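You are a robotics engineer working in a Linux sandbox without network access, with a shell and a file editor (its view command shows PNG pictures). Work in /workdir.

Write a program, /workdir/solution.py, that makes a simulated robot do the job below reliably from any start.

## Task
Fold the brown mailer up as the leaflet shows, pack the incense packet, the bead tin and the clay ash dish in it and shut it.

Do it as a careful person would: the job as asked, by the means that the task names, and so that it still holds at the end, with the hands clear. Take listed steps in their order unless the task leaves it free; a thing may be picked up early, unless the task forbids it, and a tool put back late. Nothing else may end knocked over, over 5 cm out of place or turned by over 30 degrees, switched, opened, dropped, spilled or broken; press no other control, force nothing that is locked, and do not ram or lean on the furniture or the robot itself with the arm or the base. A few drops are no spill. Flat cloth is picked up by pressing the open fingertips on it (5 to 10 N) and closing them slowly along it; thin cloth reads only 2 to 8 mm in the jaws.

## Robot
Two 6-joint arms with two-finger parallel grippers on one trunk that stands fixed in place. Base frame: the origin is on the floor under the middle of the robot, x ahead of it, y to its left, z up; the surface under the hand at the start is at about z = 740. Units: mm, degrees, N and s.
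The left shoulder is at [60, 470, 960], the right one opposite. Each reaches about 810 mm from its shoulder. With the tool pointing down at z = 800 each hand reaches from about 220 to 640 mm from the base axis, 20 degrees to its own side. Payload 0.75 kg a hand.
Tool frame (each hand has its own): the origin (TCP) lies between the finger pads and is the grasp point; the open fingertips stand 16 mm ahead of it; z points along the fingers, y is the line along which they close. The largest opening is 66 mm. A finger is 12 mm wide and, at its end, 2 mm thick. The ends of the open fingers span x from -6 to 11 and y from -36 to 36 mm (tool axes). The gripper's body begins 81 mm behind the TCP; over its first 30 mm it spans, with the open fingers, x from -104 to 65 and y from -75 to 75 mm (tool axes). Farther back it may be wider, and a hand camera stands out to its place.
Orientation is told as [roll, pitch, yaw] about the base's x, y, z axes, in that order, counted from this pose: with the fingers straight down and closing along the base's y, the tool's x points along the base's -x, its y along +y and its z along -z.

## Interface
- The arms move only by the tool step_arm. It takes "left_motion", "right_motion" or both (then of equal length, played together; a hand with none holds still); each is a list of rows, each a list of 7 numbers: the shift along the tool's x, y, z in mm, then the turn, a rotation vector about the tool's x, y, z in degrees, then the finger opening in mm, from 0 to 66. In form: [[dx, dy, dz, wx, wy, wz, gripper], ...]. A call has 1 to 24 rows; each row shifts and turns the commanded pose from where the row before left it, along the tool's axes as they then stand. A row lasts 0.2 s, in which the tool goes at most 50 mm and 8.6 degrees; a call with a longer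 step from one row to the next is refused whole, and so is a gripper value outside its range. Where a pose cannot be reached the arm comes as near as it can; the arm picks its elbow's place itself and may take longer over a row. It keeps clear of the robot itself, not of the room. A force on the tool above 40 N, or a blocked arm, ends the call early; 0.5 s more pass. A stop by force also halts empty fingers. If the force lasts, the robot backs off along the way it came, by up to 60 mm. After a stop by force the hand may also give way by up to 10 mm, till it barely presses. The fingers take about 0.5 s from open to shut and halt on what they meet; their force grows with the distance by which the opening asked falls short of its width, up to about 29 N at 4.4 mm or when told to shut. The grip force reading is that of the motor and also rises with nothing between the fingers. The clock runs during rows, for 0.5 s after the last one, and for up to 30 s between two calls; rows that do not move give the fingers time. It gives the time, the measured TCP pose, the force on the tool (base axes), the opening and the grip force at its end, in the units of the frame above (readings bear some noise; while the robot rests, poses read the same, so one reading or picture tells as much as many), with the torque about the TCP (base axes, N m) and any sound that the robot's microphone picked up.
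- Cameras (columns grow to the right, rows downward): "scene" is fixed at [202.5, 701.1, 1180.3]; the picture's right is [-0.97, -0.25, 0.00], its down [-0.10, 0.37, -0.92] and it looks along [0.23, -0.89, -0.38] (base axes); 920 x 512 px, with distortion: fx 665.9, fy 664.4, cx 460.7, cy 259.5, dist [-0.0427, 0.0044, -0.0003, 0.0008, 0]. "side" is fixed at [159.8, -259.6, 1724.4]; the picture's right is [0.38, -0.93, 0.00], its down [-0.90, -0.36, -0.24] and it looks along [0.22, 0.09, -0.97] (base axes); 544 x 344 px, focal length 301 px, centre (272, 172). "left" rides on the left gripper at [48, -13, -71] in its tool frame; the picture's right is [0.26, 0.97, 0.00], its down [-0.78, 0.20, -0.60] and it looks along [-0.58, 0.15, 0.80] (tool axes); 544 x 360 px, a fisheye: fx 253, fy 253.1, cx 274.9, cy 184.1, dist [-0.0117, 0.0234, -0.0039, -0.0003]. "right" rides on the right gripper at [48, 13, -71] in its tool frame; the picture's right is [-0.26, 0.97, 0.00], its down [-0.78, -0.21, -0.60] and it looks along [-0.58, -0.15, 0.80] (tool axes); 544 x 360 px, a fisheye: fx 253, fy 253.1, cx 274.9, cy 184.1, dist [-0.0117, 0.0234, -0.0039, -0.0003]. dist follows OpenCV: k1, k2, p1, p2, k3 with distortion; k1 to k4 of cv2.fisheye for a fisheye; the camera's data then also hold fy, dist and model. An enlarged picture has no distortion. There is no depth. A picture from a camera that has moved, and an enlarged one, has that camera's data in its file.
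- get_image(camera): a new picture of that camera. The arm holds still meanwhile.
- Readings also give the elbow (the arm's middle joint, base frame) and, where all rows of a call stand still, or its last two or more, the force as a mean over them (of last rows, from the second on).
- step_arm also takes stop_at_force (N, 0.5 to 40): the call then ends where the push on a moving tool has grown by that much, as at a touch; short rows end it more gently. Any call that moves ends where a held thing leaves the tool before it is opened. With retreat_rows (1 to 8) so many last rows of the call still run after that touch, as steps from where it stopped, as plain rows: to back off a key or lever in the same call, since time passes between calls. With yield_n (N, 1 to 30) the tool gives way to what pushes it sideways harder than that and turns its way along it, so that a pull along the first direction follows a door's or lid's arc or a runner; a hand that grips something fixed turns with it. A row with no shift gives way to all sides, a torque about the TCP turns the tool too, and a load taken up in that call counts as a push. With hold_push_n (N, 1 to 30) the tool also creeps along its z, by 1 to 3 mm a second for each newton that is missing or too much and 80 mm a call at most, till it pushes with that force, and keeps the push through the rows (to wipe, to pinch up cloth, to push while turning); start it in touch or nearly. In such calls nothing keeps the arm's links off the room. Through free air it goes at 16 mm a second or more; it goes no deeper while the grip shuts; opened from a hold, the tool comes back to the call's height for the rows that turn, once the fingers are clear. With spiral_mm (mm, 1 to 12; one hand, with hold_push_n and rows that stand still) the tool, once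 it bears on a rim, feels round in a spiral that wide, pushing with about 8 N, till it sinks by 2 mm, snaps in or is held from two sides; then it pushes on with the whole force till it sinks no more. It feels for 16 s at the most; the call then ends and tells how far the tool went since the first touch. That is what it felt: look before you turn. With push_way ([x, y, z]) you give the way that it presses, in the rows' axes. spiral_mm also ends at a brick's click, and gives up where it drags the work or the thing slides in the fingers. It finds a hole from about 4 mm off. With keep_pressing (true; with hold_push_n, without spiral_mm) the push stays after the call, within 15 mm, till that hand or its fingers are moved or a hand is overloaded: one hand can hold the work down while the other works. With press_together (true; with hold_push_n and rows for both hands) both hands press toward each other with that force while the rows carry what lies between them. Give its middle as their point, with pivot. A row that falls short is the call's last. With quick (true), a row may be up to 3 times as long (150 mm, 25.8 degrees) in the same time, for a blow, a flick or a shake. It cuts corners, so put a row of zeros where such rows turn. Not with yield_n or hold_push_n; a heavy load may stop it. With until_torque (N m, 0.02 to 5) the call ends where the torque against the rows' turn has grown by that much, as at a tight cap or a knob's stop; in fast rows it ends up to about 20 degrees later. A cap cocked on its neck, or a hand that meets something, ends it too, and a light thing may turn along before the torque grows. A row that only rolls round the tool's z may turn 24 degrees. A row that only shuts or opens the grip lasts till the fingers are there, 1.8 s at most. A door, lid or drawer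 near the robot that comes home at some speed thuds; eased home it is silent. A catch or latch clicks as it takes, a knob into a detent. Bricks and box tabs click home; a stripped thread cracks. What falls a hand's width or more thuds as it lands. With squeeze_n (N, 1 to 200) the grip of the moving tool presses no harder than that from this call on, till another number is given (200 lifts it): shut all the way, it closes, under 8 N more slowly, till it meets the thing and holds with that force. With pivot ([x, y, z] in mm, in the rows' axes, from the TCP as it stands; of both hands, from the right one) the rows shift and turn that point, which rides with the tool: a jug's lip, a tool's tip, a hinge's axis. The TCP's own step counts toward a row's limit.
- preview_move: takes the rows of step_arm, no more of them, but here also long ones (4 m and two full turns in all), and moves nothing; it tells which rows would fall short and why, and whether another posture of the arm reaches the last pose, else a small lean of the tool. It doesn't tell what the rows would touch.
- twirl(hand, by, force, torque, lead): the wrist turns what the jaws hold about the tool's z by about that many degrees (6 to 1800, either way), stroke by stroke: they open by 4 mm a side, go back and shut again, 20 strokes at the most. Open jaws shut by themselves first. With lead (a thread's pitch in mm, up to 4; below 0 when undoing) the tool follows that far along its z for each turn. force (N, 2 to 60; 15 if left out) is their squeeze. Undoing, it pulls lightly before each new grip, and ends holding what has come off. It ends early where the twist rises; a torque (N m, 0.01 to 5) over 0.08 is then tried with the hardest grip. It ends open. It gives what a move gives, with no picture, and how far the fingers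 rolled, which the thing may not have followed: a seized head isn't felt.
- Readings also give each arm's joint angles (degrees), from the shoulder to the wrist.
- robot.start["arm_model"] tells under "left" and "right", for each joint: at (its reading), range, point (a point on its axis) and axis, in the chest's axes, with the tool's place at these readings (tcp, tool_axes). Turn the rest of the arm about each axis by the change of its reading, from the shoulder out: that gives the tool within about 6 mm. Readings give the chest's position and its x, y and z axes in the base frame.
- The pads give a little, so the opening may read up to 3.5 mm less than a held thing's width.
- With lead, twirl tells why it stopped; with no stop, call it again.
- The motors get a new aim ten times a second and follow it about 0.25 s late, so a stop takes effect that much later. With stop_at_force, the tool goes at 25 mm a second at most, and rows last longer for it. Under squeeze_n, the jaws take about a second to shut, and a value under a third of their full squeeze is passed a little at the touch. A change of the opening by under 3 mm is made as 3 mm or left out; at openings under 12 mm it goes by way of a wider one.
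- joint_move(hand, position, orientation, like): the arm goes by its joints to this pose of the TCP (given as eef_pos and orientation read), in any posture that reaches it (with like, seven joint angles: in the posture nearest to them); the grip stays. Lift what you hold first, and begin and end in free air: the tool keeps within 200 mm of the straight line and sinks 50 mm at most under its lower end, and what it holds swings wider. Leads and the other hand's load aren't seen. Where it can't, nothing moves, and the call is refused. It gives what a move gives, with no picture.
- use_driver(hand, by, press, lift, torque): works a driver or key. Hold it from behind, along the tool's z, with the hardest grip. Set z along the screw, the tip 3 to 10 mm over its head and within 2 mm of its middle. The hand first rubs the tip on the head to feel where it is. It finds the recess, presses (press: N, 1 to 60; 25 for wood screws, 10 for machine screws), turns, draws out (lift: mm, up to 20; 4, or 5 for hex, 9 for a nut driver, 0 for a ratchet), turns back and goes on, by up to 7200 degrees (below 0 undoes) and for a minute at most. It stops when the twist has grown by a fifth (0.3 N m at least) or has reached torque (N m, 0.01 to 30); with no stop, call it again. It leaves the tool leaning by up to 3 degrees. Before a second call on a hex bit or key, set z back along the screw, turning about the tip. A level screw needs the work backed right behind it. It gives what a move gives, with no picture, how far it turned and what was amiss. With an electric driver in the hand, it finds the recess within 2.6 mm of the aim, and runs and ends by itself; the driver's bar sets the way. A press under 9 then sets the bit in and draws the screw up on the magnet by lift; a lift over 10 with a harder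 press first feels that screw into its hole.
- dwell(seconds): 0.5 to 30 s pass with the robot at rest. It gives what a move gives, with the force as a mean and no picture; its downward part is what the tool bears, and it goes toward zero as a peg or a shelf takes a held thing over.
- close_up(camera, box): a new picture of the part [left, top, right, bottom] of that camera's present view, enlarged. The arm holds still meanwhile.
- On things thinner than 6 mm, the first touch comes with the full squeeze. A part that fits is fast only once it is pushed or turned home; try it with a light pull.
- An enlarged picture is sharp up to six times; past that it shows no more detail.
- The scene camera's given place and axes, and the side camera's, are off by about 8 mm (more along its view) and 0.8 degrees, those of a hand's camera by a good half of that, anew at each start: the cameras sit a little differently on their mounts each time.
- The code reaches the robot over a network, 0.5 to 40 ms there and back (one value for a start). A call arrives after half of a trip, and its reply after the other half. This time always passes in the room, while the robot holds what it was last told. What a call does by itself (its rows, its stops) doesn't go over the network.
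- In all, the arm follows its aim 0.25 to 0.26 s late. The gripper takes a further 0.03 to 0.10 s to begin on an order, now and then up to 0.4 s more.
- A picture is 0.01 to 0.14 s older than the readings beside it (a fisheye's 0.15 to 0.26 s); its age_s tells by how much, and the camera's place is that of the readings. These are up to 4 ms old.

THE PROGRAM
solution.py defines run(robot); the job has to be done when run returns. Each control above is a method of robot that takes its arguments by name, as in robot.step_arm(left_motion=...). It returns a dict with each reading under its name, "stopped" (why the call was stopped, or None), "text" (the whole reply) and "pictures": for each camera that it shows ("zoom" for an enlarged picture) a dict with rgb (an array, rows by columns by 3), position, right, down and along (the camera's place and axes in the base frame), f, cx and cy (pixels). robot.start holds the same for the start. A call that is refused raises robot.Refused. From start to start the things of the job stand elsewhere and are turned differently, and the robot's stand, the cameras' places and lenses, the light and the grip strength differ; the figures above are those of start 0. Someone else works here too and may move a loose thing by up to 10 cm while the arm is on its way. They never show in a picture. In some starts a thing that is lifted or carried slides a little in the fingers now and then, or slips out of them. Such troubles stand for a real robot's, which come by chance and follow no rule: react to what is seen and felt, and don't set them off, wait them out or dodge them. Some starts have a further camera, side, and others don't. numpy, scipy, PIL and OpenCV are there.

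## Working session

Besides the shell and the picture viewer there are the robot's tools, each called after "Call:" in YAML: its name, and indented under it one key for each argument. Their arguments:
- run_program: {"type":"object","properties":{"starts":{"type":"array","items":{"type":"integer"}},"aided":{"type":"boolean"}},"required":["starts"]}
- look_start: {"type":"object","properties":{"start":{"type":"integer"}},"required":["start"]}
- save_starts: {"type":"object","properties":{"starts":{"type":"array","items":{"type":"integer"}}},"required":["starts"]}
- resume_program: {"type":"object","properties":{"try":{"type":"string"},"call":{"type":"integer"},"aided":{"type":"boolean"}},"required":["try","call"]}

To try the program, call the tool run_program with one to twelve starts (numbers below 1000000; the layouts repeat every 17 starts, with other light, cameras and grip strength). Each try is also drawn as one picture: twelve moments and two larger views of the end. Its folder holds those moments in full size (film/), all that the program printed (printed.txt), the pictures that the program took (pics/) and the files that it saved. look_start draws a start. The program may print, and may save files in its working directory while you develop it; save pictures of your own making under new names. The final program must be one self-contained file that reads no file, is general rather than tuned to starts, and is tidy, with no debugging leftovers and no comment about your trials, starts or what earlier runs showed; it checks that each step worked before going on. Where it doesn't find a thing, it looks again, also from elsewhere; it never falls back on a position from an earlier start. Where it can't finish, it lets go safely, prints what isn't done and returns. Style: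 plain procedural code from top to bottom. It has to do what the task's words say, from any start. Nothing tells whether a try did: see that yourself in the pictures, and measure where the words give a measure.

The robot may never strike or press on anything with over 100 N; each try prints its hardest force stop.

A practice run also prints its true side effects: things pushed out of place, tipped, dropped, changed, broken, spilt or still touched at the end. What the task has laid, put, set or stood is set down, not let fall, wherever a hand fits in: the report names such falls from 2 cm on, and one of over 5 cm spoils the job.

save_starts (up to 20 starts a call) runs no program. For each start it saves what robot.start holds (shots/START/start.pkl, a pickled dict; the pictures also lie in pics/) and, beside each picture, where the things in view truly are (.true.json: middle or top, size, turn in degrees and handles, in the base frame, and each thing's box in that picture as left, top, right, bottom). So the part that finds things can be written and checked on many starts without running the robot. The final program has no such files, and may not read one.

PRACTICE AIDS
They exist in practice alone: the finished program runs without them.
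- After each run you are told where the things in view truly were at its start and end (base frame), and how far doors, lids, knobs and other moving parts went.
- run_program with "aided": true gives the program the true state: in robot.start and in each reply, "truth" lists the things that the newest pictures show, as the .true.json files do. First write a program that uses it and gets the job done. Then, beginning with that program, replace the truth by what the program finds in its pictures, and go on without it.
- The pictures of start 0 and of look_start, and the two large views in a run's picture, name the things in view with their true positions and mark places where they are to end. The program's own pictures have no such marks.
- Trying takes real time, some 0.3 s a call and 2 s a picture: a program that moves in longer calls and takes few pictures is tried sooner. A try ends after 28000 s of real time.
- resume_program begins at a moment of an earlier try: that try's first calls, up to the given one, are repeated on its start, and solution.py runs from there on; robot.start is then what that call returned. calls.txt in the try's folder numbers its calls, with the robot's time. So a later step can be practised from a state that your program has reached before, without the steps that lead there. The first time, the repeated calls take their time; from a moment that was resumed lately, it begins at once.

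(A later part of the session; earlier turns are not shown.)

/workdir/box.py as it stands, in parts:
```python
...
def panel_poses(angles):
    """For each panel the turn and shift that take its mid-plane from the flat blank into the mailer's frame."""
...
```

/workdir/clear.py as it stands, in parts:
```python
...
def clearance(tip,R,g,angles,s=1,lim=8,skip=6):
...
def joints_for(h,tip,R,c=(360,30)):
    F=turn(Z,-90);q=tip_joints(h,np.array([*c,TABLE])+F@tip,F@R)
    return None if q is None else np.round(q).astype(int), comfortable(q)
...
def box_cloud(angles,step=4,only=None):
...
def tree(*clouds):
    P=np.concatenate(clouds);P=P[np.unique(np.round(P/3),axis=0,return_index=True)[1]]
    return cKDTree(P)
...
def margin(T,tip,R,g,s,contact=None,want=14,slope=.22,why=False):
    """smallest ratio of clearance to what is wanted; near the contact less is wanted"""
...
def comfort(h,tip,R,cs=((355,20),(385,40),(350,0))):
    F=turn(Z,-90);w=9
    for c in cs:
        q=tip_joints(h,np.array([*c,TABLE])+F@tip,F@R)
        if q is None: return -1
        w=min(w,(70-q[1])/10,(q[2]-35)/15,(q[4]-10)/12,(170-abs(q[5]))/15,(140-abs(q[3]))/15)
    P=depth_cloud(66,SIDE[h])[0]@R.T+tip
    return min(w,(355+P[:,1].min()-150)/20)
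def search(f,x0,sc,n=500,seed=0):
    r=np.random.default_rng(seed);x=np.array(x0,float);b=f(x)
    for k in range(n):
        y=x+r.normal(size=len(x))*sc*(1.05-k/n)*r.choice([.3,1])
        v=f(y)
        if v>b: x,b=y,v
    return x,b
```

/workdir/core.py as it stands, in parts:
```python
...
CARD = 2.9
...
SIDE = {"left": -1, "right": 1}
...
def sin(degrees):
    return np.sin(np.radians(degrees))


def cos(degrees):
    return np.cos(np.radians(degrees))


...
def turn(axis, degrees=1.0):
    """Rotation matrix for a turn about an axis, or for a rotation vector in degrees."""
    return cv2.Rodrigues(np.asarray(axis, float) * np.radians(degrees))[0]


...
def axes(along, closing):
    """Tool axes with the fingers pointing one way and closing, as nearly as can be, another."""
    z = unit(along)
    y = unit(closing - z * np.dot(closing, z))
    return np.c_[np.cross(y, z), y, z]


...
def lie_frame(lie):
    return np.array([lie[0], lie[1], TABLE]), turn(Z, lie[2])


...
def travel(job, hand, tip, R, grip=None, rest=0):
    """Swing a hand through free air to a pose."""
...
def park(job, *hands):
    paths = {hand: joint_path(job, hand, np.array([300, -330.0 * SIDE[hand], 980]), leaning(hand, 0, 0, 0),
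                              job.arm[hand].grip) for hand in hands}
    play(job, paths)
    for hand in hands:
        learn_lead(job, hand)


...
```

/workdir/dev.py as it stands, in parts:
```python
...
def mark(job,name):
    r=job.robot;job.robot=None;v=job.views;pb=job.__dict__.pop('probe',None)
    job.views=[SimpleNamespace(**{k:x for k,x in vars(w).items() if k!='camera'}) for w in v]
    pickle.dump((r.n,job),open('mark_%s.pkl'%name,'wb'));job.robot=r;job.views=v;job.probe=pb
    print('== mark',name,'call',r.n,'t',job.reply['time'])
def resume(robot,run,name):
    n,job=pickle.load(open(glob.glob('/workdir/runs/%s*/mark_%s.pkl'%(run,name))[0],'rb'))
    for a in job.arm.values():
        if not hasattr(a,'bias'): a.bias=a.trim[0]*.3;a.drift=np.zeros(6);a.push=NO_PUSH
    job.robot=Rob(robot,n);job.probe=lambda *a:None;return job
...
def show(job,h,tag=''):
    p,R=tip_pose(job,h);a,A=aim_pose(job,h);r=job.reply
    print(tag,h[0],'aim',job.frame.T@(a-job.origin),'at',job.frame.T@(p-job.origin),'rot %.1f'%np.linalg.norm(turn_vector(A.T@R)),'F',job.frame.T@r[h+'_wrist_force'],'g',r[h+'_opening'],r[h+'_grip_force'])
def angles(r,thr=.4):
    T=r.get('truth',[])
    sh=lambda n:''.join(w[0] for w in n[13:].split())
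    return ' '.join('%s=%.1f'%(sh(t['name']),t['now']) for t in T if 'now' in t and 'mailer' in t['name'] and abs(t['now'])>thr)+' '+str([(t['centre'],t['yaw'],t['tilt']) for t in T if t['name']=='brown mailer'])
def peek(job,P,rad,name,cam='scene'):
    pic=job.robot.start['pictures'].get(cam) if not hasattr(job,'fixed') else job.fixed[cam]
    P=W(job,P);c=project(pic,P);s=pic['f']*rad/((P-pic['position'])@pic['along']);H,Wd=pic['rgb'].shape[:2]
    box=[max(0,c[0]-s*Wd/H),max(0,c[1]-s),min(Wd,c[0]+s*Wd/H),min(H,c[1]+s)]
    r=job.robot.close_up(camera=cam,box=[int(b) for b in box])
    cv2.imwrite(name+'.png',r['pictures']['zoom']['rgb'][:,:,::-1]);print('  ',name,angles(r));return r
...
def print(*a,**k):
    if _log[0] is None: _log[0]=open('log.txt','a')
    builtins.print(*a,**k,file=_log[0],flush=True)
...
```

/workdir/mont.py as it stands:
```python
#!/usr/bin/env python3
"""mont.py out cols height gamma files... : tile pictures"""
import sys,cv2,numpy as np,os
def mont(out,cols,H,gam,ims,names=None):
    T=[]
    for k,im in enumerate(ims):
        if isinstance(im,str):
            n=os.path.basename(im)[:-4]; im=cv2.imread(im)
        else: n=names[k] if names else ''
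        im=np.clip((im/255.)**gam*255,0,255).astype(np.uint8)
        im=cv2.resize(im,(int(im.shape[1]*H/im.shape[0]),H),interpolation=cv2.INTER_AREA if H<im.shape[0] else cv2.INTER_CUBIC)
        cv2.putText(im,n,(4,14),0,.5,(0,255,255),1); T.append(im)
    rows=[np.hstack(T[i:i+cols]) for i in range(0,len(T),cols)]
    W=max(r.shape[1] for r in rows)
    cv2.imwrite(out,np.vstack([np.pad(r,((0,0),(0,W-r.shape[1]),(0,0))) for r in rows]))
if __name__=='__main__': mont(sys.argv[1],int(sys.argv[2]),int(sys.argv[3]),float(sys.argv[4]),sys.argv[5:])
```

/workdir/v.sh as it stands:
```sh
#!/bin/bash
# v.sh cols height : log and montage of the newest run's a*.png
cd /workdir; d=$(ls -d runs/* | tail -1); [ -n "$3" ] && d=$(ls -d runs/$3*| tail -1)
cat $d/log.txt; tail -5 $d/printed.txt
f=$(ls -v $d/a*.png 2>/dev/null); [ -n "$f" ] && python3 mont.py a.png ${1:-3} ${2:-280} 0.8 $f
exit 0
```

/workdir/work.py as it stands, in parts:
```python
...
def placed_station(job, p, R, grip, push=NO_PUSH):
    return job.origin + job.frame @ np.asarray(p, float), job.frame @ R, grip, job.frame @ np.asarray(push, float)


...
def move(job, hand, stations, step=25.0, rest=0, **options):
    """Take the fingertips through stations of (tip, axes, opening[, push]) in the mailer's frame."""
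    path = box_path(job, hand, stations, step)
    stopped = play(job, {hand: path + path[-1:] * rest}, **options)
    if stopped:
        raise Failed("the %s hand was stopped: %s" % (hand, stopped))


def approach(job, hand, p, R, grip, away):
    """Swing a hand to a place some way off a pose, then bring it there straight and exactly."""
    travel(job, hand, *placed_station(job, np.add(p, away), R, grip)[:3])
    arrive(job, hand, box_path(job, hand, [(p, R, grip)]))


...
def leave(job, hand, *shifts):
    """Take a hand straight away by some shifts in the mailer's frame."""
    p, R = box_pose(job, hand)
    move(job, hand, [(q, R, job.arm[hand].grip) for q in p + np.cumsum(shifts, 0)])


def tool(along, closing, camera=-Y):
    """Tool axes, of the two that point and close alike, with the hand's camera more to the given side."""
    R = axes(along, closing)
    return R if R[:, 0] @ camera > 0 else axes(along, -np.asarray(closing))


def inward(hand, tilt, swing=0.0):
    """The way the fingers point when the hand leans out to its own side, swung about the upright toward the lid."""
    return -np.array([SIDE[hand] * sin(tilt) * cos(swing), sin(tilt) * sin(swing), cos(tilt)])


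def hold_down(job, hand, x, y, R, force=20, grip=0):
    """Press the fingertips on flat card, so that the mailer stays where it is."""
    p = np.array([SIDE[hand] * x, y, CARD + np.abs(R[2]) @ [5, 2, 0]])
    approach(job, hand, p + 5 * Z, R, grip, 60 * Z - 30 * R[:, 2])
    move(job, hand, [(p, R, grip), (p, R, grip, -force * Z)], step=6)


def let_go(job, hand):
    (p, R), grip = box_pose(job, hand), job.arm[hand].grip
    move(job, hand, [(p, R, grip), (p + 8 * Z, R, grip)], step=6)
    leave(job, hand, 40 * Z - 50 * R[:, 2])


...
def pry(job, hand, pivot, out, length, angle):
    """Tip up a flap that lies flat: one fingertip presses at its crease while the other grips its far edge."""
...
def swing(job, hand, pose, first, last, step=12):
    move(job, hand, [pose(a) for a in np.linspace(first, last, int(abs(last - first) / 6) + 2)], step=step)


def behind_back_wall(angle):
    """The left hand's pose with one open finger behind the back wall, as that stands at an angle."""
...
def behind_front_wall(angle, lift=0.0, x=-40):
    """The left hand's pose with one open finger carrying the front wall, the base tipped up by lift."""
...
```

```bash
cd /workdir && ./v.sh
```

```text
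   a5 rwt=1.4 row=2.4 lbe=7.0 bw=27.8 rbe=1.3 low=-0.5 [([375.0, 24.0, 746.0], -90.0, 3)]
 l aim [-60.4  94.5  44.6] at [-61.6  95.1  44.9] rot 0.2 F [-1.7 -2.3  1. ] g 66.0 0.0
   a6 rwt=2.5 row=2.4 lbe=3.9 rbe=1.3 bw=35.3 low=-0.5 [([375.0, 23.0, 749.0], -90.0, 4)]
   a6b rwt=4.6 lbe=1.4 row=2.4 low=-0.5 rbe=1.3 bw=49.3 [([374.0, 23.0, 756.0], -90.0, 6)]
   a7 lbe=1.4 rwt=5.1 row=2.4 low=-0.6 rbe=1.3 bw=55.9 [([363.0, 26.0, 759.0], -86.0, 7)]
   a8 lbe=-0.9 rwt=3.8 row=2.4 low=-11.5 rbe=1.3 llw=2.3 bw=55.9 [([348.0, 28.0, 755.0], -81.0, 6)]
 l aim [-102.    -2.7   29.1] at [-111.9   14.5   31.9] rot 3.0 F [-5.3  1.9  2.1] g 66.0 0.1
   a9 rwt=0.6 llw=1.3 lbe=-0.9 rbe=1.3 lwt=0.6 low=0.6 [([347.0, 29.0, 742.0], -81.0, 0)]
== mark back call 131 t 201.8
```

View /workdir/a.png

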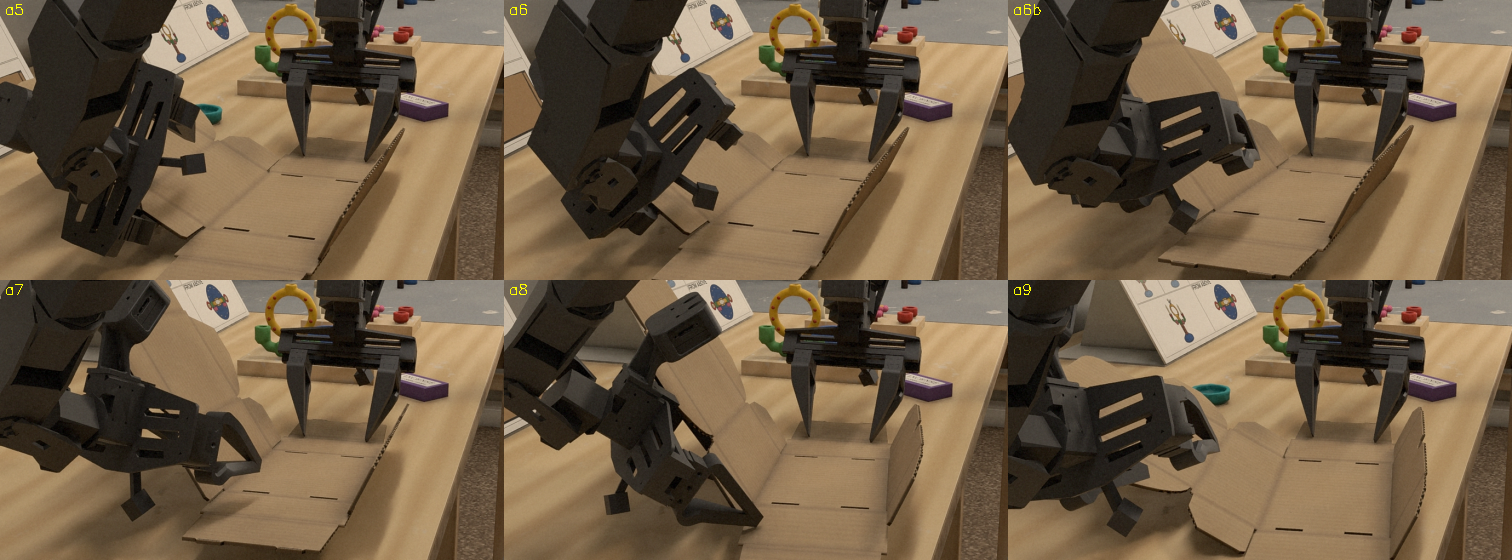

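```bash
cd /workdir && cat > t1.py <<'E'
from work import *
from clear import *
np.set_printoptions(precision=0,suppress=True)
for fr in (22,80):
 for amax in (125,138):
  T=tree(*[box_cloud({'front':fr,'back':a},3,only=lambda n:not any(w in n for w in('base','outer','top','inner'))) for a in np.linspace(amax-20,amax,3)])
  for tipx,tipy in((45,-30),(60,-35),(70,-35),(75,-20)):
    def pose(x):
        R=axes(inward('right',x[0],x[1]),turn(Z,x[2])@X);return np.array([tipx,tipy,CARD+np.abs(R[2])@[5,2,0]]),R
    def f(x):
        p,R=pose(x);return min(margin(T,p,R,0,1,p,slope=.1),comfort('right',p,R),1.5)
    best=max((search(f,[45,-15,sp],np.array([8,15,25]),150) for sp in(0,90,180,270)),key=lambda r:r[1])
    p,R=pose(best[0]);print(fr,amax,tipx,tipy,best[0],'%.2f'%best[1],margin(T,p,R,0,1,p,slope=.1,why=True)[1:],joints_for('right',p,R)[0])
E
time python3 t1.py
```

```text
22 125 45 -30 [ 46.  -7. 193.] 0.23 ('dummy', 116, array([130.,  30.,  93.])) [ 50  40 109 111  25 -76]
22 125 60 -35 [ 25. -75.  48.] 0.75 ('cam', 115, array([ 85., -45., 125.])) [  67   40   95  -37   35 -130]
22 125 70 -35 [ 40. -51.  90.] 0.48 ('rail', 91, array([145., -16.,  98.])) [  65   36  114 -114   18  -88]
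22 125 75 -20 [ 47. -11. 196.] 0.38 ('rail', 116, array([136., -29., 110.])) [ 47  38 114 121  27 -94]
22 138 45 -30 [ 37. -64.  89.] -0.01 ('rail', 108, array([106., -37., 116.])) [  69   40  102  -71   26 -132]
22 138 60 -35 [ 40. -49.  87.] 0.01 ('cam', 96, array([ 92., -55., 101.])) [  65   36  113 -113   16  -85]
22 138 70 -35 [51. -5. -2.] 0.06 ('rail', 95, array([ 95., -42., 123.])) [ 47  39 116 121  34 114]
22 138 75 -20 [50. -4. 11.] 0.05 ('rail', 95, array([ 99., -42., 123.])) [ 44  40 113 113  33 101]
80 125 45 -30 [ 49. -11. 159.] -0.01 ('rail', 91, array([97., -7., 91.])) [ 51  40 112 129  27 -46]
80 125 60 -35 [ 56.  -1. 209.] 0.22 ('f+', 62, array([122., -55.,  25.])) [  45   42  113  117   40 -108]
80 125 70 -35 [ 55.   0. 213.] 0.50 ('f+', 62, array([133., -54.,  26.])) [  44   41  114  114   40 -110]
80 125 75 -20 [ 47. -11. 196.] 0.38 ('rail', 116, array([136., -29., 110.])) [ 47  38 114 121  27 -94]
80 138 45 -30 [ 45.  -7. 136.] -0.02 ('cam', 86, array([ 87., -38.,  85.])) [ 50  39 109 109  24   1]
80 138 60 -35 [ 40. -12.  94.] -0.00 ('f-', 36, array([ 96., -57.,  20.])) [ 52  37 112 107  17  39]
80 138 70 -35 [ 41. -20. 120.] -0.01 ('cam', 86, array([103., -45.,  90.])) [ 53  35 116 133  15  -8]
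80 138 75 -20 [50. -4. 11.] 0.05 ('rail', 95, array([ 99., -42., 123.])) [ 44  40 113 113  33 101]
real	0m39.393s
user	0m39.412s
sys	0m0.084s
```

```bash
cd /workdir && cat >> work.py <<'E'


def on_back_ear(angle, grip=0):
    """The left hand's pose with the flat back ear between its fingers, as the back wall stands at an angle."""
    up = turn(X, angle) @ Y
    return np.array([-108, 54, CARD / 2]) + 31 * up, tool(X * sin(38) - up * cos(38), np.cross(X, up), X), grip
E
cat > t1.py <<'E'
from work import *
from clear import *
np.set_printoptions(precision=0,suppress=True)
for a in(48,60,80,100,110,120,135):
    p,R,g=on_back_ear(a,48 if a==48 else 3)
    print(a,joints_for('left',p,R,(355,20))[0],joints_for('left',p,R,(385,0))[0],[c for c in clearance(p,R,g,{'front':80,'back':a if a>50 else 30},-1,lim=12) if 'back ear' not in c or c[0]!='f'])
E
python3 t1.py
cat > solution.py <<'E'
import sys; sys.path.insert(0,'/workdir')
from dev import *
def run(robot):
    job=resume(robot,'032_start4','front')
    job.origin,job.frame=lie_frame([374,22,-90])
    p,R,g=on_back_ear(48,48)
    approach(job,'left',p,R,g,-60*R[:,2]);peek(job,[0,50,50],130,'a1')
    move(job,'left',[(p,R,0)],rest=4);peek(job,[0,50,50],130,'a2');show(job,'left')
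    swing(job,'left',on_back_ear,48,90);peek(job,[0,50,50],130,'a3');show(job,'left')
    swing(job,'left',on_back_ear,90,138);job.robot.dwell(seconds=8);peek(job,[0,50,50],130,'a4');show(job,'left')
    swing(job,'left',on_back_ear,138,80);peek(job,[0,50,50],130,'a5')
    p,R,g=on_back_ear(80,30)
    move(job,'left',[(p,R,g),(p,R,g),(p-60*R[:,2],R,g)]);peek(job,[0,50,50],130,'a6')
    mark(job,'back')
E
```

```text
48 [ 23  58  69  52  81 106] [ 24  65  54  51  86 113] ['f-/left wing -5(d52)', 'cam/left wing -10(d86)']
60 [25 49 81 51 68 97] [ 25  55  69  50  72 103] ['f+/left wing -2(d79)', 'f-/left wing -2(d74)', 'cam/left wing -12(d96)']
80 [28 38 99 57 47 80] [29 43 89 53 49 86] ['f+/left wing -2(d70)', 'f-/left wing -2(d62)', 'cam/left wing -12(d96)']
100 [ 33  31 114  82  26  46] [ 33  35 105  72  27  57] ['f+/left wing -2(d74)', 'f-/left wing -2(d66)', 'cam/left wing -12(d91)']
110 [ 36  30 121 113  21  12] [ 36  34 112 101  20  25] ['f+/left wing -2(d70)', 'f-/left wing -2(d70)', 'cam/left wing -12(d91)']
120 [ 40  30 126 148  25 -26] [ 39  34 118 141  21 -18] ['f+/left wing -2(d74)', 'f-/left wing -2(d59)', 'cam/left wing -12(d86)']
135 [ 45  35 131 176  42 -57] [ 44  37 123 174  36 -56] ['f+/left wing -2(d66)', 'f-/left wing -2(d79)', 'rail/table 11', 'rail/left front ear 10(d91)', 'cam/left wing -12(d96)']
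```

Call:
resume_program:
  try: "032_start4"
  call: 112
  aided: true

```text
start 4: the program ran to its end; ended at 196 s after 16 calls; force stops 0; side effects: mailer right side is still touched; mailer right roll is still touched; picture: runs/037_start4/film.png
truly, at the start (base frame, mm): brown mailer middle [373.0, -67.0, 741.0], turned -77.0 degrees; incense packet middle [321.0, -357.0, 749.0], turned 145.0 degrees; brown mailer inside top [377.0, -66.0, 743.0], turned -77.0 degrees; bead tin middle [567.0, 291.0, 749.0], turned 32.0 degrees; clay ash dish middle [567.0, -237.0, 748.0], turned -143.0 degrees; brown mailer left outer wall middle [345.0, 55.0, 741.0], turned to -0.0 degrees (shut 90.0, open 0.0); brown mailer left wall top middle [337.0, 89.0, 741.0], turned to 0.0 degrees (shut 90.0, open 0.0); brown mailer left inner wall middle [329.0, 122.0, 741.0], turned to 0.0 degrees (shut 90.0, open 0.0); brown mailer left back ear middle [429.0, 63.0, 741.0], turned to 0.0 degrees (shut 90.0, open 0.0); brown mailer left front ear middle [265.0, 25.0, 741.0], turned to -0.0 degrees (shut 90.0, open 0.0); brown mailer right front ear middle [317.0, -197.0, 741.0], turned to -0.0 degrees (shut 90.0, open 0.0); brown mailer right wall top middle [410.0, -222.0, 741.0], turned to 0.0 degrees (shut 90.0, open 0.0); brown mailer right outer wall middle [402.0, -188.0, 741.0], turned to -0.0 degrees (shut 90.0, open 0.0); brown mailer right inner wall middle [418.0, -256.0, 741.0], turned to 0.0 degrees (shut 90.0, open 0.0); brown mailer back wall middle [457.0, -47.0, 741.0], turned to -0.0 degrees (shut 90.0, open 0.0); brown mailer front wall middle [290.0, -86.0, 741.0], turned to 0.0 degrees (shut 90.0, open 0.0)
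truly, at the end (base frame, mm): brown mailer middle [371.0, 25.0, 742.0], turned -89.0 degrees; incense packet middle [321.0, -357.0, 749.0], turned 145.0 degrees; brown mailer inside top [375.0, 25.0, 743.0], turned -89.0 degrees; bead tin middle [567.0, 291.0, 749.0], turned 32.0 degrees; clay ash dish middle [567.0, -237.0, 748.0], turned -143.0 degrees; brown mailer right wall top middle [375.0, -135.0, 741.0], turned to 1.6 degrees (shut 90.0, open 0.0); brown mailer right inner wall middle [375.0, -169.0, 742.0], turned to 0.0 degrees (shut 90.0, open 0.0); brown mailer right outer wall middle [374.0, -100.0, 741.0], turned to -0.1 degrees (shut 90.0, open 0.0); brown mailer left lid wing middle [474.0, 132.0, 846.0], turned to -5.7 degrees (shut 90.0, open 0.0); brown mailer left back ear middle [436.0, 140.0, 769.0], turned to -1.4 degrees (shut 90.0, open 0.0); brown mailer right front ear middle [307.0, -90.0, 769.0], turned to 0.0 degrees (shut 90.0, open 0.0); brown mailer right back ear middle [440.0, -88.0, 769.0], turned to -0.8 degrees (shut 90.0, open 0.0); brown mailer left wall top middle [368.0, 185.0, 742.0], turned to 0.2 degrees (shut 90.0, open 0.0); brown mailer left outer wall middle [369.0, 150.0, 742.0], turned to 0.0 degrees (shut 90.0, open 0.0); brown mailer left inner wall middle [368.0, 219.0, 742.0], turned to 0.1 degrees (shut 90.0, open 0.0); brown mailer right lid wing middle [475.0, -78.0, 847.0], turned to 1.2 degrees (shut 90.0, open 0.0)
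truly, parts that move: brown mailer left outer wall turns from 90 (shut) to 0 (open) degrees: -0 at the start, -1 to -0 on the way, 0 at the end; brown mailer left wall top turns from 90 (shut) to 0 (open) degrees: 0 at the start, 0 to 0.2 on the way, 0.2 at the end; brown mailer left inner wall turns from 90 (shut) to 0 (open) degrees: 0 at the start, -0.1 to 0.1 on the way, 0.1 at the end; brown mailer left back ear turns from 90 (shut) to 0 (open) degrees: 0 at the start, -2.1 to 1.4 on the way, -1.4 at the end; brown mailer left front ear turns from 90 (shut) to 0 (open) degrees: -0 at the start, -0 to -0 on the way, -0 at the end; brown mailer right front ear turns from 90 (shut) to 0 (open) degrees: -0 at the start, -0 to -0 on the way, 0 at the end; brown mailer right wall top turns from 90 (shut) to 0 (open) degrees: 0 at the start, 0 to 4.1 on the way, 1.6 at the end; brown mailer right outer wall turns from 90 (shut) to 0 (open) degrees: -0 at the start, -2.4 to 1.8 on the way, -0.1 at the end
```

```bash
cd /workdir && ./v.sh
```

```text
   a1 lbe=1.2 rwt=1.3 row=1.8 low=-0.9 llw=-1.7 rbe=1.3 bw=24.8 [([375.0, 24.0, 745.0], -90.0, 2)]
   a2 lbe=-1.7 rwt=1.3 row=1.7 low=-1.0 llw=-14.8 rbe=1.3 bw=44.8 [([375.0, 24.0, 744.0], -90.0, 2)]
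 l aim [-108.    74.7   24.5] at [-105.    72.2   23.4] rot 0.4 F [2.  0.3 0.6] g 2.2 29.4
   a3 rwt=4.1 row=-2.4 low=-1.0 rbe=1.3 llw=-15.1 bw=87.0 [([372.0, 24.0, 747.0], -89.0, 1)]
 l aim [-108.    54.    32.5] at [-108.1   53.2   30.7] rot 0.6 F [ 1.9  5.  -3.8] g 2.2 29.4
   a4 rwt=1.9 low=-1.0 llw=-15.7 rlw=1.2 [([370.0, 25.0, 743.0], -88.0, 1)]
 l aim [-108.    31.    22.2] at [-111.7   33.6   21.2] rot 3.5 F [-0.8  3.1  0.7] g 2.2 29.0
   a5 lbe=-2.1 rwt=1.6 row=1.8 low=-1.0 rbe=-0.8 llw=-18.8 bw=75.6 [([371.0, 25.0, 745.0], -89.0, 2)]
   a6 rwt=1.6 llw=-5.7 lbe=-1.4 rbe=-0.8 rlw=1.2 [([371.0, 25.0, 742.0], -89.0, 0)]
== mark back call 128 t 196.3
```

View /workdir/a.png

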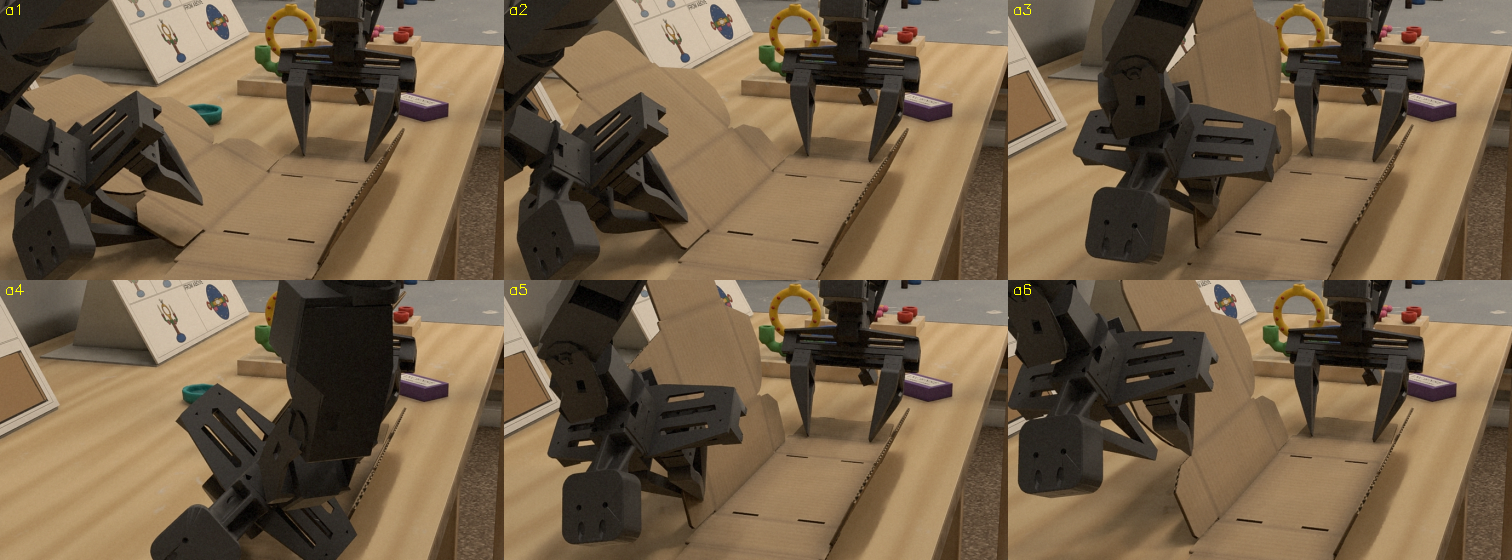

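```bash
cd /workdir && cat >> dev.py <<'E'
def state(job,tag='',cams=('scene','side'),thr=2.5):
    T={}
    for c in cams:
        try: r=job.robot.get_image(camera=c)
        except job.robot.Refused: continue
        for t in r['truth']: T[t['name']]=t
    print('  S',tag,angles({'truth':list(T.values())},thr));return T
def true_lie(job,T=None):
    T=T or state(job,'lie');m=T['brown mailer'];job.lies.append(np.array([*m['centre'][:2],m['yaw']],float)+job.__dict__.get('off',np.array([-.5,-1.9,-.5])))
    job.origin,job.frame=lie_frame(job.lies[-1])
E
cat > solution.py <<'E'
import sys; sys.path.insert(0,'/workdir')
from dev import *
def run(robot):
    job=resume(robot,'037_start4','back')
    true_lie(job)
    p,R,g=behind_back_wall(52)
    approach(job,'left',p-80*X,R,g,40*Z)
    move(job,'left',[(p,R,g)],step=12);peek(job,[0,50,50],130,'a5');show(job,'left')
    swing(job,'left',behind_back_wall,52,100);peek(job,[0,50,50],130,'a7');state(job);show(job,'left');show(job,'right')
    swing(job,'left',behind_back_wall,100,130);state(job);show(job,'left')
    swing(job,'left',behind_back_wall,130,148);job.robot.dwell(seconds=8);peek(job,[0,50,50],130,'a8');show(job,'left');state(job);show(job,'right')
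    swing(job,'left',behind_back_wall,148,70);leave(job,'left',[-90,10,20]);peek(job,[0,50,50],130,'a9');state(job)
    mark(job,'back')
E
```

```text
(no output)
```

Call:
resume_program:
  try: "037_start4"
  call: 128
  aided: true

```text
start 4: the program ran to its end; ended at 231 s after 26 calls; force stops 0; side effects: mailer right side is still touched; mailer right roll is still touched; picture: runs/038_start4/film.png
truly, at the start (base frame, mm): brown mailer middle [373.0, -67.0, 741.0], turned -77.0 degrees; incense packet middle [321.0, -357.0, 749.0], turned 145.0 degrees; brown mailer inside top [377.0, -66.0, 743.0], turned -77.0 degrees; bead tin middle [567.0, 291.0, 749.0], turned 32.0 degrees; clay ash dish middle [567.0, -237.0, 748.0], turned -143.0 degrees; brown mailer left outer wall middle [345.0, 55.0, 741.0], turned to -0.0 degrees (shut 90.0, open 0.0); brown mailer left wall top middle [337.0, 89.0, 741.0], turned to 0.0 degrees (shut 90.0, open 0.0); brown mailer left inner wall middle [329.0, 122.0, 741.0], turned to 0.0 degrees (shut 90.0, open 0.0); brown mailer left back ear middle [429.0, 63.0, 741.0], turned to 0.0 degrees (shut 90.0, open 0.0); brown mailer left front ear middle [265.0, 25.0, 741.0], turned to -0.0 degrees (shut 90.0, open 0.0); brown mailer right front ear middle [317.0, -197.0, 741.0], turned to -0.0 degrees (shut 90.0, open 0.0); brown mailer right wall top middle [410.0, -222.0, 741.0], turned to 0.0 degrees (shut 90.0, open 0.0); brown mailer right outer wall middle [402.0, -188.0, 741.0], turned to -0.0 degrees (shut 90.0, open 0.0); brown mailer right inner wall middle [418.0, -256.0, 741.0], turned to 0.0 degrees (shut 90.0, open 0.0); brown mailer back wall middle [457.0, -47.0, 741.0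], turned to -0.0 degrees (shut 90.0, open 0.0); brown mailer front wall middle [290.0, -86.0, 741.0], turned to 0.0 degrees (shut 90.0, open 0.0)
truly, at the end (base frame, mm): brown mailer middle [371.0, 25.0, 742.0], turned -89.0 degrees; incense packet middle [321.0, -357.0, 749.0], turned 145.0 degrees; brown mailer inside top [375.0, 25.0, 743.0], turned -89.0 degrees; bead tin middle [567.0, 291.0, 749.0], turned 32.0 degrees; clay ash dish middle [567.0, -237.0, 748.0], turned -143.0 degrees; brown mailer right wall top middle [375.0, -135.0, 741.0], turned to 1.4 degrees (shut 90.0, open 0.0); brown mailer right inner wall middle [375.0, -169.0, 742.0], turned to 0.0 degrees (shut 90.0, open 0.0); brown mailer right outer wall middle [374.0, -100.0, 741.0], turned to -0.2 degrees (shut 90.0, open 0.0); brown mailer right back ear middle [434.0, -87.0, 771.0], turned to -1.1 degrees (shut 90.0, open 0.0); brown mailer left lid wing middle [446.0, 132.0, 855.0], turned to -3.8 degrees (shut 90.0, open 0.0); brown mailer right front ear middle [307.0, -90.0, 769.0], turned to 0.0 degrees (shut 90.0, open 0.0); brown mailer left back ear middle [428.0, 140.0, 771.0], turned to -1.1 degrees (shut 90.0, open 0.0); brown mailer left inner wall middle [366.0, 219.0, 742.0], turned to 0.0 degrees (shut 90.0, open 0.0); brown mailer left wall top middle [367.0, 185.0, 742.0], turned to 0.2 degrees (shut 90.0, open 0.0); brown mailer left outer wall middle [368.0, 150.0, 742.0], turned to 0.0 degrees (shut 90.0, open 0.0); brown mailer right lid wing middle [448.0, -78.0, 855.0], turned to 1.1 degrees (shut 90.0, open 0.0)
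truly, parts that move: brown mailer left outer wall turns from 90 (shut) to 0 (open) degrees: -0 at the start, -1 to -0 on the way, 0 at the end; brown mailer left wall top turns from 90 (shut) to 0 (open) degrees: 0 at the start, 0 to 0.2 on the way, 0.2 at the end; brown mailer left inner wall turns from 90 (shut) to 0 (open) degrees: 0 at the start, -0.1 to 0.1 on the way, 0 at the end; brown mailer left back ear turns from 90 (shut) to 0 (open) degrees: 0 at the start, -4 to 1.4 on the way, -1.1 at the end; brown mailer left front ear turns from 90 (shut) to 0 (open) degrees: -0 at the start, -0 to -0 on the way, -0 at the end; brown mailer right front ear turns from 90 (shut) to 0 (open) degrees: -0 at the start, -0 to -0 on the way, 0 at the end; brown mailer right wall top turns from 90 (shut) to 0 (open) degrees: 0 at the start, 0 to 4.1 on the way, 1.4 at the end; brown mailer right outer wall turns from 90 (shut) to 0 (open) degrees: -0 at the start, -2.4 to 1.8 on the way, -0.2 at the end
```

```bash
cd /workdir && ./v.sh 2 300
```

```text
  S lie llw=-5.7 [([371.0, 25.0, 742.0], -89.0, 0)]
   a5 rwt=1.5 lbe=-1.4 llw=-3.8 rbe=-0.8 bw=74.8 [([371.0, 25.0, 742.0], -89.0, 0)]
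 l aim [-69.4  61.   61.1] at [-70.1  61.   62.7] rot 0.6 F [-1.5 -2.1  2.7] g 66.0 0.0
   a7 rwt=1.5 lbe=-1.4 llw=-3.8 rbe=-0.8 bw=94.4 [([371.0, 25.0, 742.0], -89.0, 0)]
  S  llw=-3.8 bw=94.4 [([371.0, 25.0, 742.0], -89.0, 0)]
 l aim [-89.9  18.4  56.5] at [-89.6  23.9  61.3] rot 1.8 F [-0.1 -2.   0.9] g 66.0 0.3
 r aim [152.    1.1   5.9] at [152.5   2.2   6.2] rot 0.4 F [ 1.3 -0.5 24.4] g 66.0 0.7
  S  llw=-3.8 [([371.0, 25.0, 742.0], -89.0, 0)]
 l aim [-99.    1.5  40.2] at [-99.    8.6  48. ] rot 2.4 F [-2.5 -2.1  1.8] g 66.0 0.0
   a8 rwt=1.4 lbe=-4.0 llw=-3.8 rbe=-4.0 rlw=1.1 [([371.0, 25.0, 742.0], -89.0, 0)]
 l aim [-102.    -4.8   26.3] at [-101.9    2.    36.7] rot 2.6 F [-0.2  2.9  4.9] g 66.0 0.2
  S  lbe=-4.0 llw=-3.8 rbe=-4.0 [([371.0, 25.0, 742.0], -89.0, 0)]
 r aim [152.    1.1   5.9] at [152.4   2.2   6.2] rot 0.3 F [ 1.4 -0.5 23.8] g 65.7 0.2
   a9 rwt=1.4 rbe=-1.1 llw=-3.8 lbe=-1.1 rlw=1.1 [([371.0, 25.0, 742.0], -89.0, 0)]
  S  llw=-3.8 [([371.0, 25.0, 742.0], -89.0, 0)]
== mark back call 154 t 230.6
```

View /workdir/a.png

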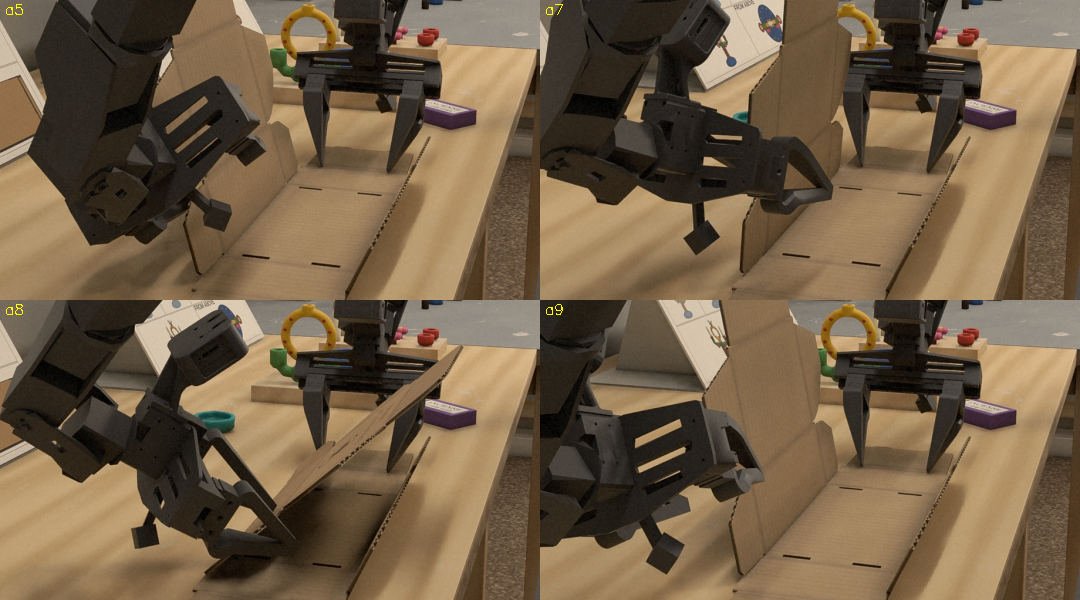

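```bash
cd /workdir && cat > t1.py <<'E'
from work import *
from clear import *
np.set_printoptions(precision=0,suppress=True)
def pose(name,ang,x,r=36,h=38):
    tilt,sw,spin=x
    Rp,p=panel_poses(ang)[name];sy=1 if 'back' in name else -1
    c=p+Rp@[-90-r,sy*(54+h),-1.45];n=-Rp[:,2]
    b=-inward('left',tilt,sw)
    R=axes(-b,turn(b,spin)@np.cross(Z,b))
    return c+n*(np.abs(n@R)@[5.5,2,0]),R,c,n
for name in('left back ear','left front ear'):
 for sp0 in (0,90,180,270):
  x=[50,20 if 'back' in name else -20,sp0];out=[]
  for a in(-10,30,60,90,120,146):
    ang={'front':83,'back':83,name:a}
    if 'front' in name: ang['left back ear']=85
    T=tree(box_cloud(ang,3,only=lambda n:n!=name));xp=np.array(x,float)
    def f(x):
        p,R,c,n=pose(name,ang,x)
        return min(margin(T,p,R,0,-1,None,want=14),comfort('left',p,R),1.2,1.2+(-R[:,2]@n-(0.45 if a>100 else -0.3)))-np.abs(x-xp).sum()/600
    x,b=search(f,x,np.array([8,15,15]),120)
    p,R,c,n=pose(name,ang,x)
    print(name[5],a,x,'%.2f n%.2f'%(b,-R[:,2]@n),margin(T,p,R,0,-1,why=True)[1:3],joints_for('left',p,R)[0])
  print()
E
time python3 t1.py
```

```text
b -10 [49. 21.  0.] 1.20 n0.06 ('dummy', 106) [21 44 93 59 62 51]
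b 30 [49. 21.  0.] 1.20 n0.52 ('cam', 86) [22 41 99 61 60 49]
b 60 [49. 21. 13.] 1.18 n0.70 ('cam', 86) [ 24  39 101  63  58  62]
b 90 [ 49. -12.  -2.] 1.12 n0.74 ('cam', 86) [ 32  31 122 107  35  34]
b 120 [ 49. -13.  -3.] 1.19 n0.76 ('cam', 86) [ 35  31 120 110  32  34]
b 146 [ 50. -18.  -8.] 1.00 n0.67 ('cam', 86) [ 38  32 118 119  29  27]

b -10 [50. 20. 90.] 1.20 n0.05 ('rail', 91) [ 21  44  93  61  62 141]
b 30 [50. 20. 90.] 1.20 n0.52 ('f+', 0) [ 22  40 100  63  59 138]
b 60 [50. 20. 90.] 1.20 n0.71 ('cam', 86) [ 24  39 103  65  57 137]
b 90 [55. 16. 91.] 1.18 n0.79 ('cam', 86) [ 25  40 106  75  57 133]
b 120 [59.  3. 92.] 1.17 n0.75 ('f+', 57) [ 28  39 113  95  51 126]
b 146 [ 54. -15.  95.] 1.12 n0.66 ('f+', 31) [ 36  34 119 119  35 125]

b -10 [ 50.  20. 180.] 1.20 n0.05 ('f-', 62) [  21   43   93   61   62 -129]
b 30 [ 53.  20. 180.] 1.19 n0.55 ('f+', 62) [  21   42   99   66   62 -134]
b 60 [ 60.   6. 181.] 1.17 n0.76 ('f+', 62) [  22   39  112   88   56 -145]
b 90 [ 57.  -7. 181.] 1.17 n0.84 ('f+', 62) [  29   34  121  108   46 -151]
b 120 [ 53. -15. 186.] 1.08 n0.81 ('rail', 91) [  35   32  121  119   36 -144]
b 146 [ 59. -16. 185.] 0.60 n0.71 ('f+', 62) [  35   36  120  126   42 -152]

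b -10 [ 51.  20. 270.] 1.20 n0.06 ('rail', 91) [ 20  45  92  61  63 -39]
b 30 [ 55.  20. 270.] 1.19 n0.57 ('rail', 91) [ 20  43  98  67  64 -46]
b 60 [ 59.   2. 270.] 1.16 n0.72 ('f-', 62) [ 23  38 115  93  53 -58]
b 90 [ 60.  -2. 267.] 1.19 n0.86 ('f-', 62) [ 27  37 117 102  51 -63]
b 120 [ 60.  -7. 267.] 1.19 n0.83 ('f-', 62) [ 30  37 118 112  47 -67]
b 146 [ 59. -14. 266.] 0.90 n0.69 ('dummy', 106) [ 34  37 119 122  43 -70]

f -10 [44. -8. -0.] 1.17 n-0.11 ('f+', 0) [ 38  22 139 116  32  25]
f 30 [44. -8. -0.] 1.20 n0.35 ('f+', 0) [ 36  23 135 109  32  31]
f 60 [44. -8. -0.] 1.20 n0.60 ('f+', 0) [ 36  24 131 105  31  36]
f 90 [44. -8. -0.] 1.20 n0.68 ('f-', 3) [ 37  26 127 103  30  40]
f 120 [44. -8. -0.] 1.20 n0.59 ('f+', 23) [ 40  27 125 103  28  42]
f 146 [ 44.   4. -14.] 1.16 n0.49 ('f+', 26) [ 39  29 119  86  34  36]

f -10 [50.  7. 82.] 1.14 n-0.30 ('f+', 0) [ 32  27 134  98  45 107]
f 30 [50.  7. 82.] 1.20 n0.24 ('f+', 0) [ 29  28 129  92  45 112]
f 60 [50.  7. 82.] 1.20 n0.58 ('f+', 0) [ 29  30 125  89  45 116]
f 90 [50.  7. 82.] 1.20 n0.76 ('f+', 16) [ 32  31 121  89  44 119]
f 120 [50.  7. 82.] 1.20 n0.75 ('f+', 28) [ 34  32 119  90  43 121]
f 146 [52. 20. 90.] 1.16 n0.70 ('f+', 23) [ 34  36 111  76  52 132]

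f -10 [ 42. -10. 180.] 1.17 n-0.09 ('f+', 0) [  40   21  138  117   29 -151]
f 30 [ 42. -10. 180.] 1.20 n0.35 ('f-', 0) [  37   22  134  108   28 -145]
f 60 [ 42. -10. 180.] 1.20 n0.59 ('f-', 21) [  37   23  130  104   28 -139]
f 90 [ 42. -10. 180.] 1.20 n0.67 ('f-', 26) [  39   25  126  101   27 -135]
f 120 [ 44.  -9. 180.] 1.20 n0.58 ('f-', 28) [  41   26  125  105   27 -138]
f 146 [ 43.   1. 193.] 1.16 n0.46 ('f-', 23) [  41   28  119   88   31 -115]

f -10 [ 48.  -5. 270.] 1.17 n-0.14 ('f-', 0) [ 36  25 139 116  39 -70]
f 30 [ 48.  -5. 270.] 1.20 n0.36 ('f+', 0) [ 33  25 134 109  39 -64]
f 60 [ 48.  -5. 270.] 1.20 n0.64 ('f+', 0) [ 33  27 130 106  38 -60]
f 90 [ 48.  -5. 270.] 1.20 n0.74 ('f-', 10) [ 35  28 126 105  36 -56]
f 120 [ 49.  -7. 273.] 1.19 n0.64 ('dummy', 106) [ 38  29 125 109  34 -54]
f 146 [ 49.   1. 314.] 1.12 n0.50 ('f+', 28) [ 38  31 121  98  37  -7]

real	0m21.730s
user	0m20.989s
sys	0m0.224s
```

```bash
cd /workdir && python3 - <<'E'
s=open('work.py').read()
a=s.index('def on_back_ear')
s=s[:a]+'''def on_back_ear(angle, grip=0):
    """The left hand's pose with the flat back ear between its fingers, as the back wall stands at an angle."""
    up = turn(X, angle) @ Y
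    return np.array([-106, 54, CARD / 2]) + 32 * up, tool(X * sin(45) - up * cos(45), np.cross(X, up), -X), grip


def crease(job, hand, pose, push, seconds=8):
    """Keep a flap pressed over for a while, so that its crease takes the bend."""
    move(job, hand, [(*pose, push)], step=10)
    job.robot.dwell(seconds=seconds)


def hold_outer_wall(job, hand, lift=0):
    """Press an outer wall on the table with two fingertips, first rocking it down if it is tipped up."""
    R, s = tool(inward(hand, 40), Y, SIDE[hand] * X), SIDE[hand]

    def pose(angle):
        return np.array([142 * s, 87 - 95 * cos(angle), CARD + 3 + 95 * sin(angle)]), R, 66

    travel(job, hand, *placed_station(job, *pose(max(lift + 15, 35)))[:3])
    swing(job, hand, pose, max(lift + 15, 35), 3)
    move(job, hand, [pose(0), (*pose(0), -24 * Z)], step=6)


def loosen_walls(job):
    """Pry up the front wall, and by it tip up the base, so that the back wall comes off the table too."""
    def pose(lift):
        return behind_front_wall(np.interp(lift, [0, 12, 70], [18, 32, 40]), lift)

    hold_down(job, "right", 72, 100, axes(inward("right", 35, 15), turn(Z, 200) @ X))
    pry(job, "left", (-40, -58.5), -Y, 58.5, 50)
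    p, R, grip = pose(0)
    approach(job, "left", p - 8 * Y, R, grip, 50 * Z)
    swing(job, "left", pose, 0, 77)
    job.robot.dwell(seconds=4)
    swing(job, "left", pose, 77, 36)
    leave(job, "left", [-30, -10, 60])
    let_go(job, "right")
    hold_outer_wall(job, "right", lift=40)


def raise_front_wall(job, angle):
    p, R, grip = behind_front_wall(angle)
    approach(job, "left", p - 8 * Y, R, grip, 50 * Z)
    swing(job, "left", behind_front_wall, angle, 138)
    crease(job, "left", behind_front_wall(140), 13 * np.array([0, sin(25), -cos(25)]))
    swing(job, "left", behind_front_wall, 134, 70)
    leave(job, "left", [-20, 0, 70])


def lift_back_wall(job):
    p, R, grip = on_back_ear(50, 50)
    approach(job, "left", p, R, grip, -60 * R[:, 2])
    move(job, "left", [(p, R, 0)], rest=4)
    swing(job, "left", on_back_ear, 50, 104)
    job.robot.dwell(seconds=4)
    swing(job, "left", on_back_ear, 104, 60)
    p, R, grip = on_back_ear(60, 30)
    move(job, "left", [(p, R, grip), (p, R, grip), (p - 50 * R[:, 2], R, grip)])


def raise_back_wall(job, angle):
    p, R, grip = behind_back_wall(angle - 18)
    approach(job, "left", p - 75 * X, R, grip, 20 * Z)
    move(job, "left", [(p, R, grip)], step=12)
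    swing(job, "left", behind_back_wall, angle - 18, 138)
    crease(job, "left", behind_back_wall(140), 11 * np.array([0, -sin(20), -cos(20)]))
    swing(job, "left", behind_back_wall, 134, 66)
    leave(job, "left", [-90, 10, 20])


def fold_ear(job, hand, wall, wall_angle, reach=146):
    """Sweep an ear inward with the shut fingers, well past its place."""
    name, s, end = "%s %s ear" % (hand, wall), SIDE[hand], 1 if wall == "back" else -1

    def pose(angle):
        R, p = panel_poses({wall: wall_angle, name: angle})[name]
        tilt, swung = (50, np.interp(angle, [30, 90, 146], [20, -8, -16])) if wall == "back" else (46, -5)
        along = inward(hand, tilt, swung)
        hand_axes = tool(along, np.cross(along, Z), -Z)
        off = CARD / 2 + np.abs(R[:, 2] @ hand_axes) @ [5.5, 2, 0] + np.interp(angle, [-5, 30], [14, 0])
        return p + R @ [126 * s, 92 * end, -off], hand_axes, 0

    p, R, grip = pose(-12)
    approach(job, hand, p, R, grip, 50 * s * X + 20 * Z)
    swing(job, hand, pose, -12, reach)
    crease(job, hand, pose(reach), -1.0 * s * X)
    job.probe(wall)
    swing(job, hand, pose, reach, 75)
    leave(job, hand, 45 * s * X + 20 * Z)
'''
open('work.py','w').write(s)
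E
cat > solution.py <<'E'
import sys; sys.path.insert(0,'/workdir')
from dev import *
def run(robot):
    job=resume(robot,'023_start4','drag')
    loosen_walls(job);true_lie(job)
    raise_front_wall(job,20);state(job,'front')
    mark(job,'front')
    lift_back_wall(job);state(job,'lift')
    raise_back_wall(job,58);true_lie(job)
    peek(job,[0,0,50],130,'a1')
    mark(job,'walls')
    job.probe=lambda n:n in('front','back') and (show(job,'left'),peek(job,[0,0,50],130,'a2'+n),state(job))
    fold_ear(job,'left','back',83);fold_ear(job,'left','front',83)
    park(job,'left');peek(job,[0,0,50],130,'a3');state(job)
    mark(job,'lears')
E
```

```text
(no output)
```

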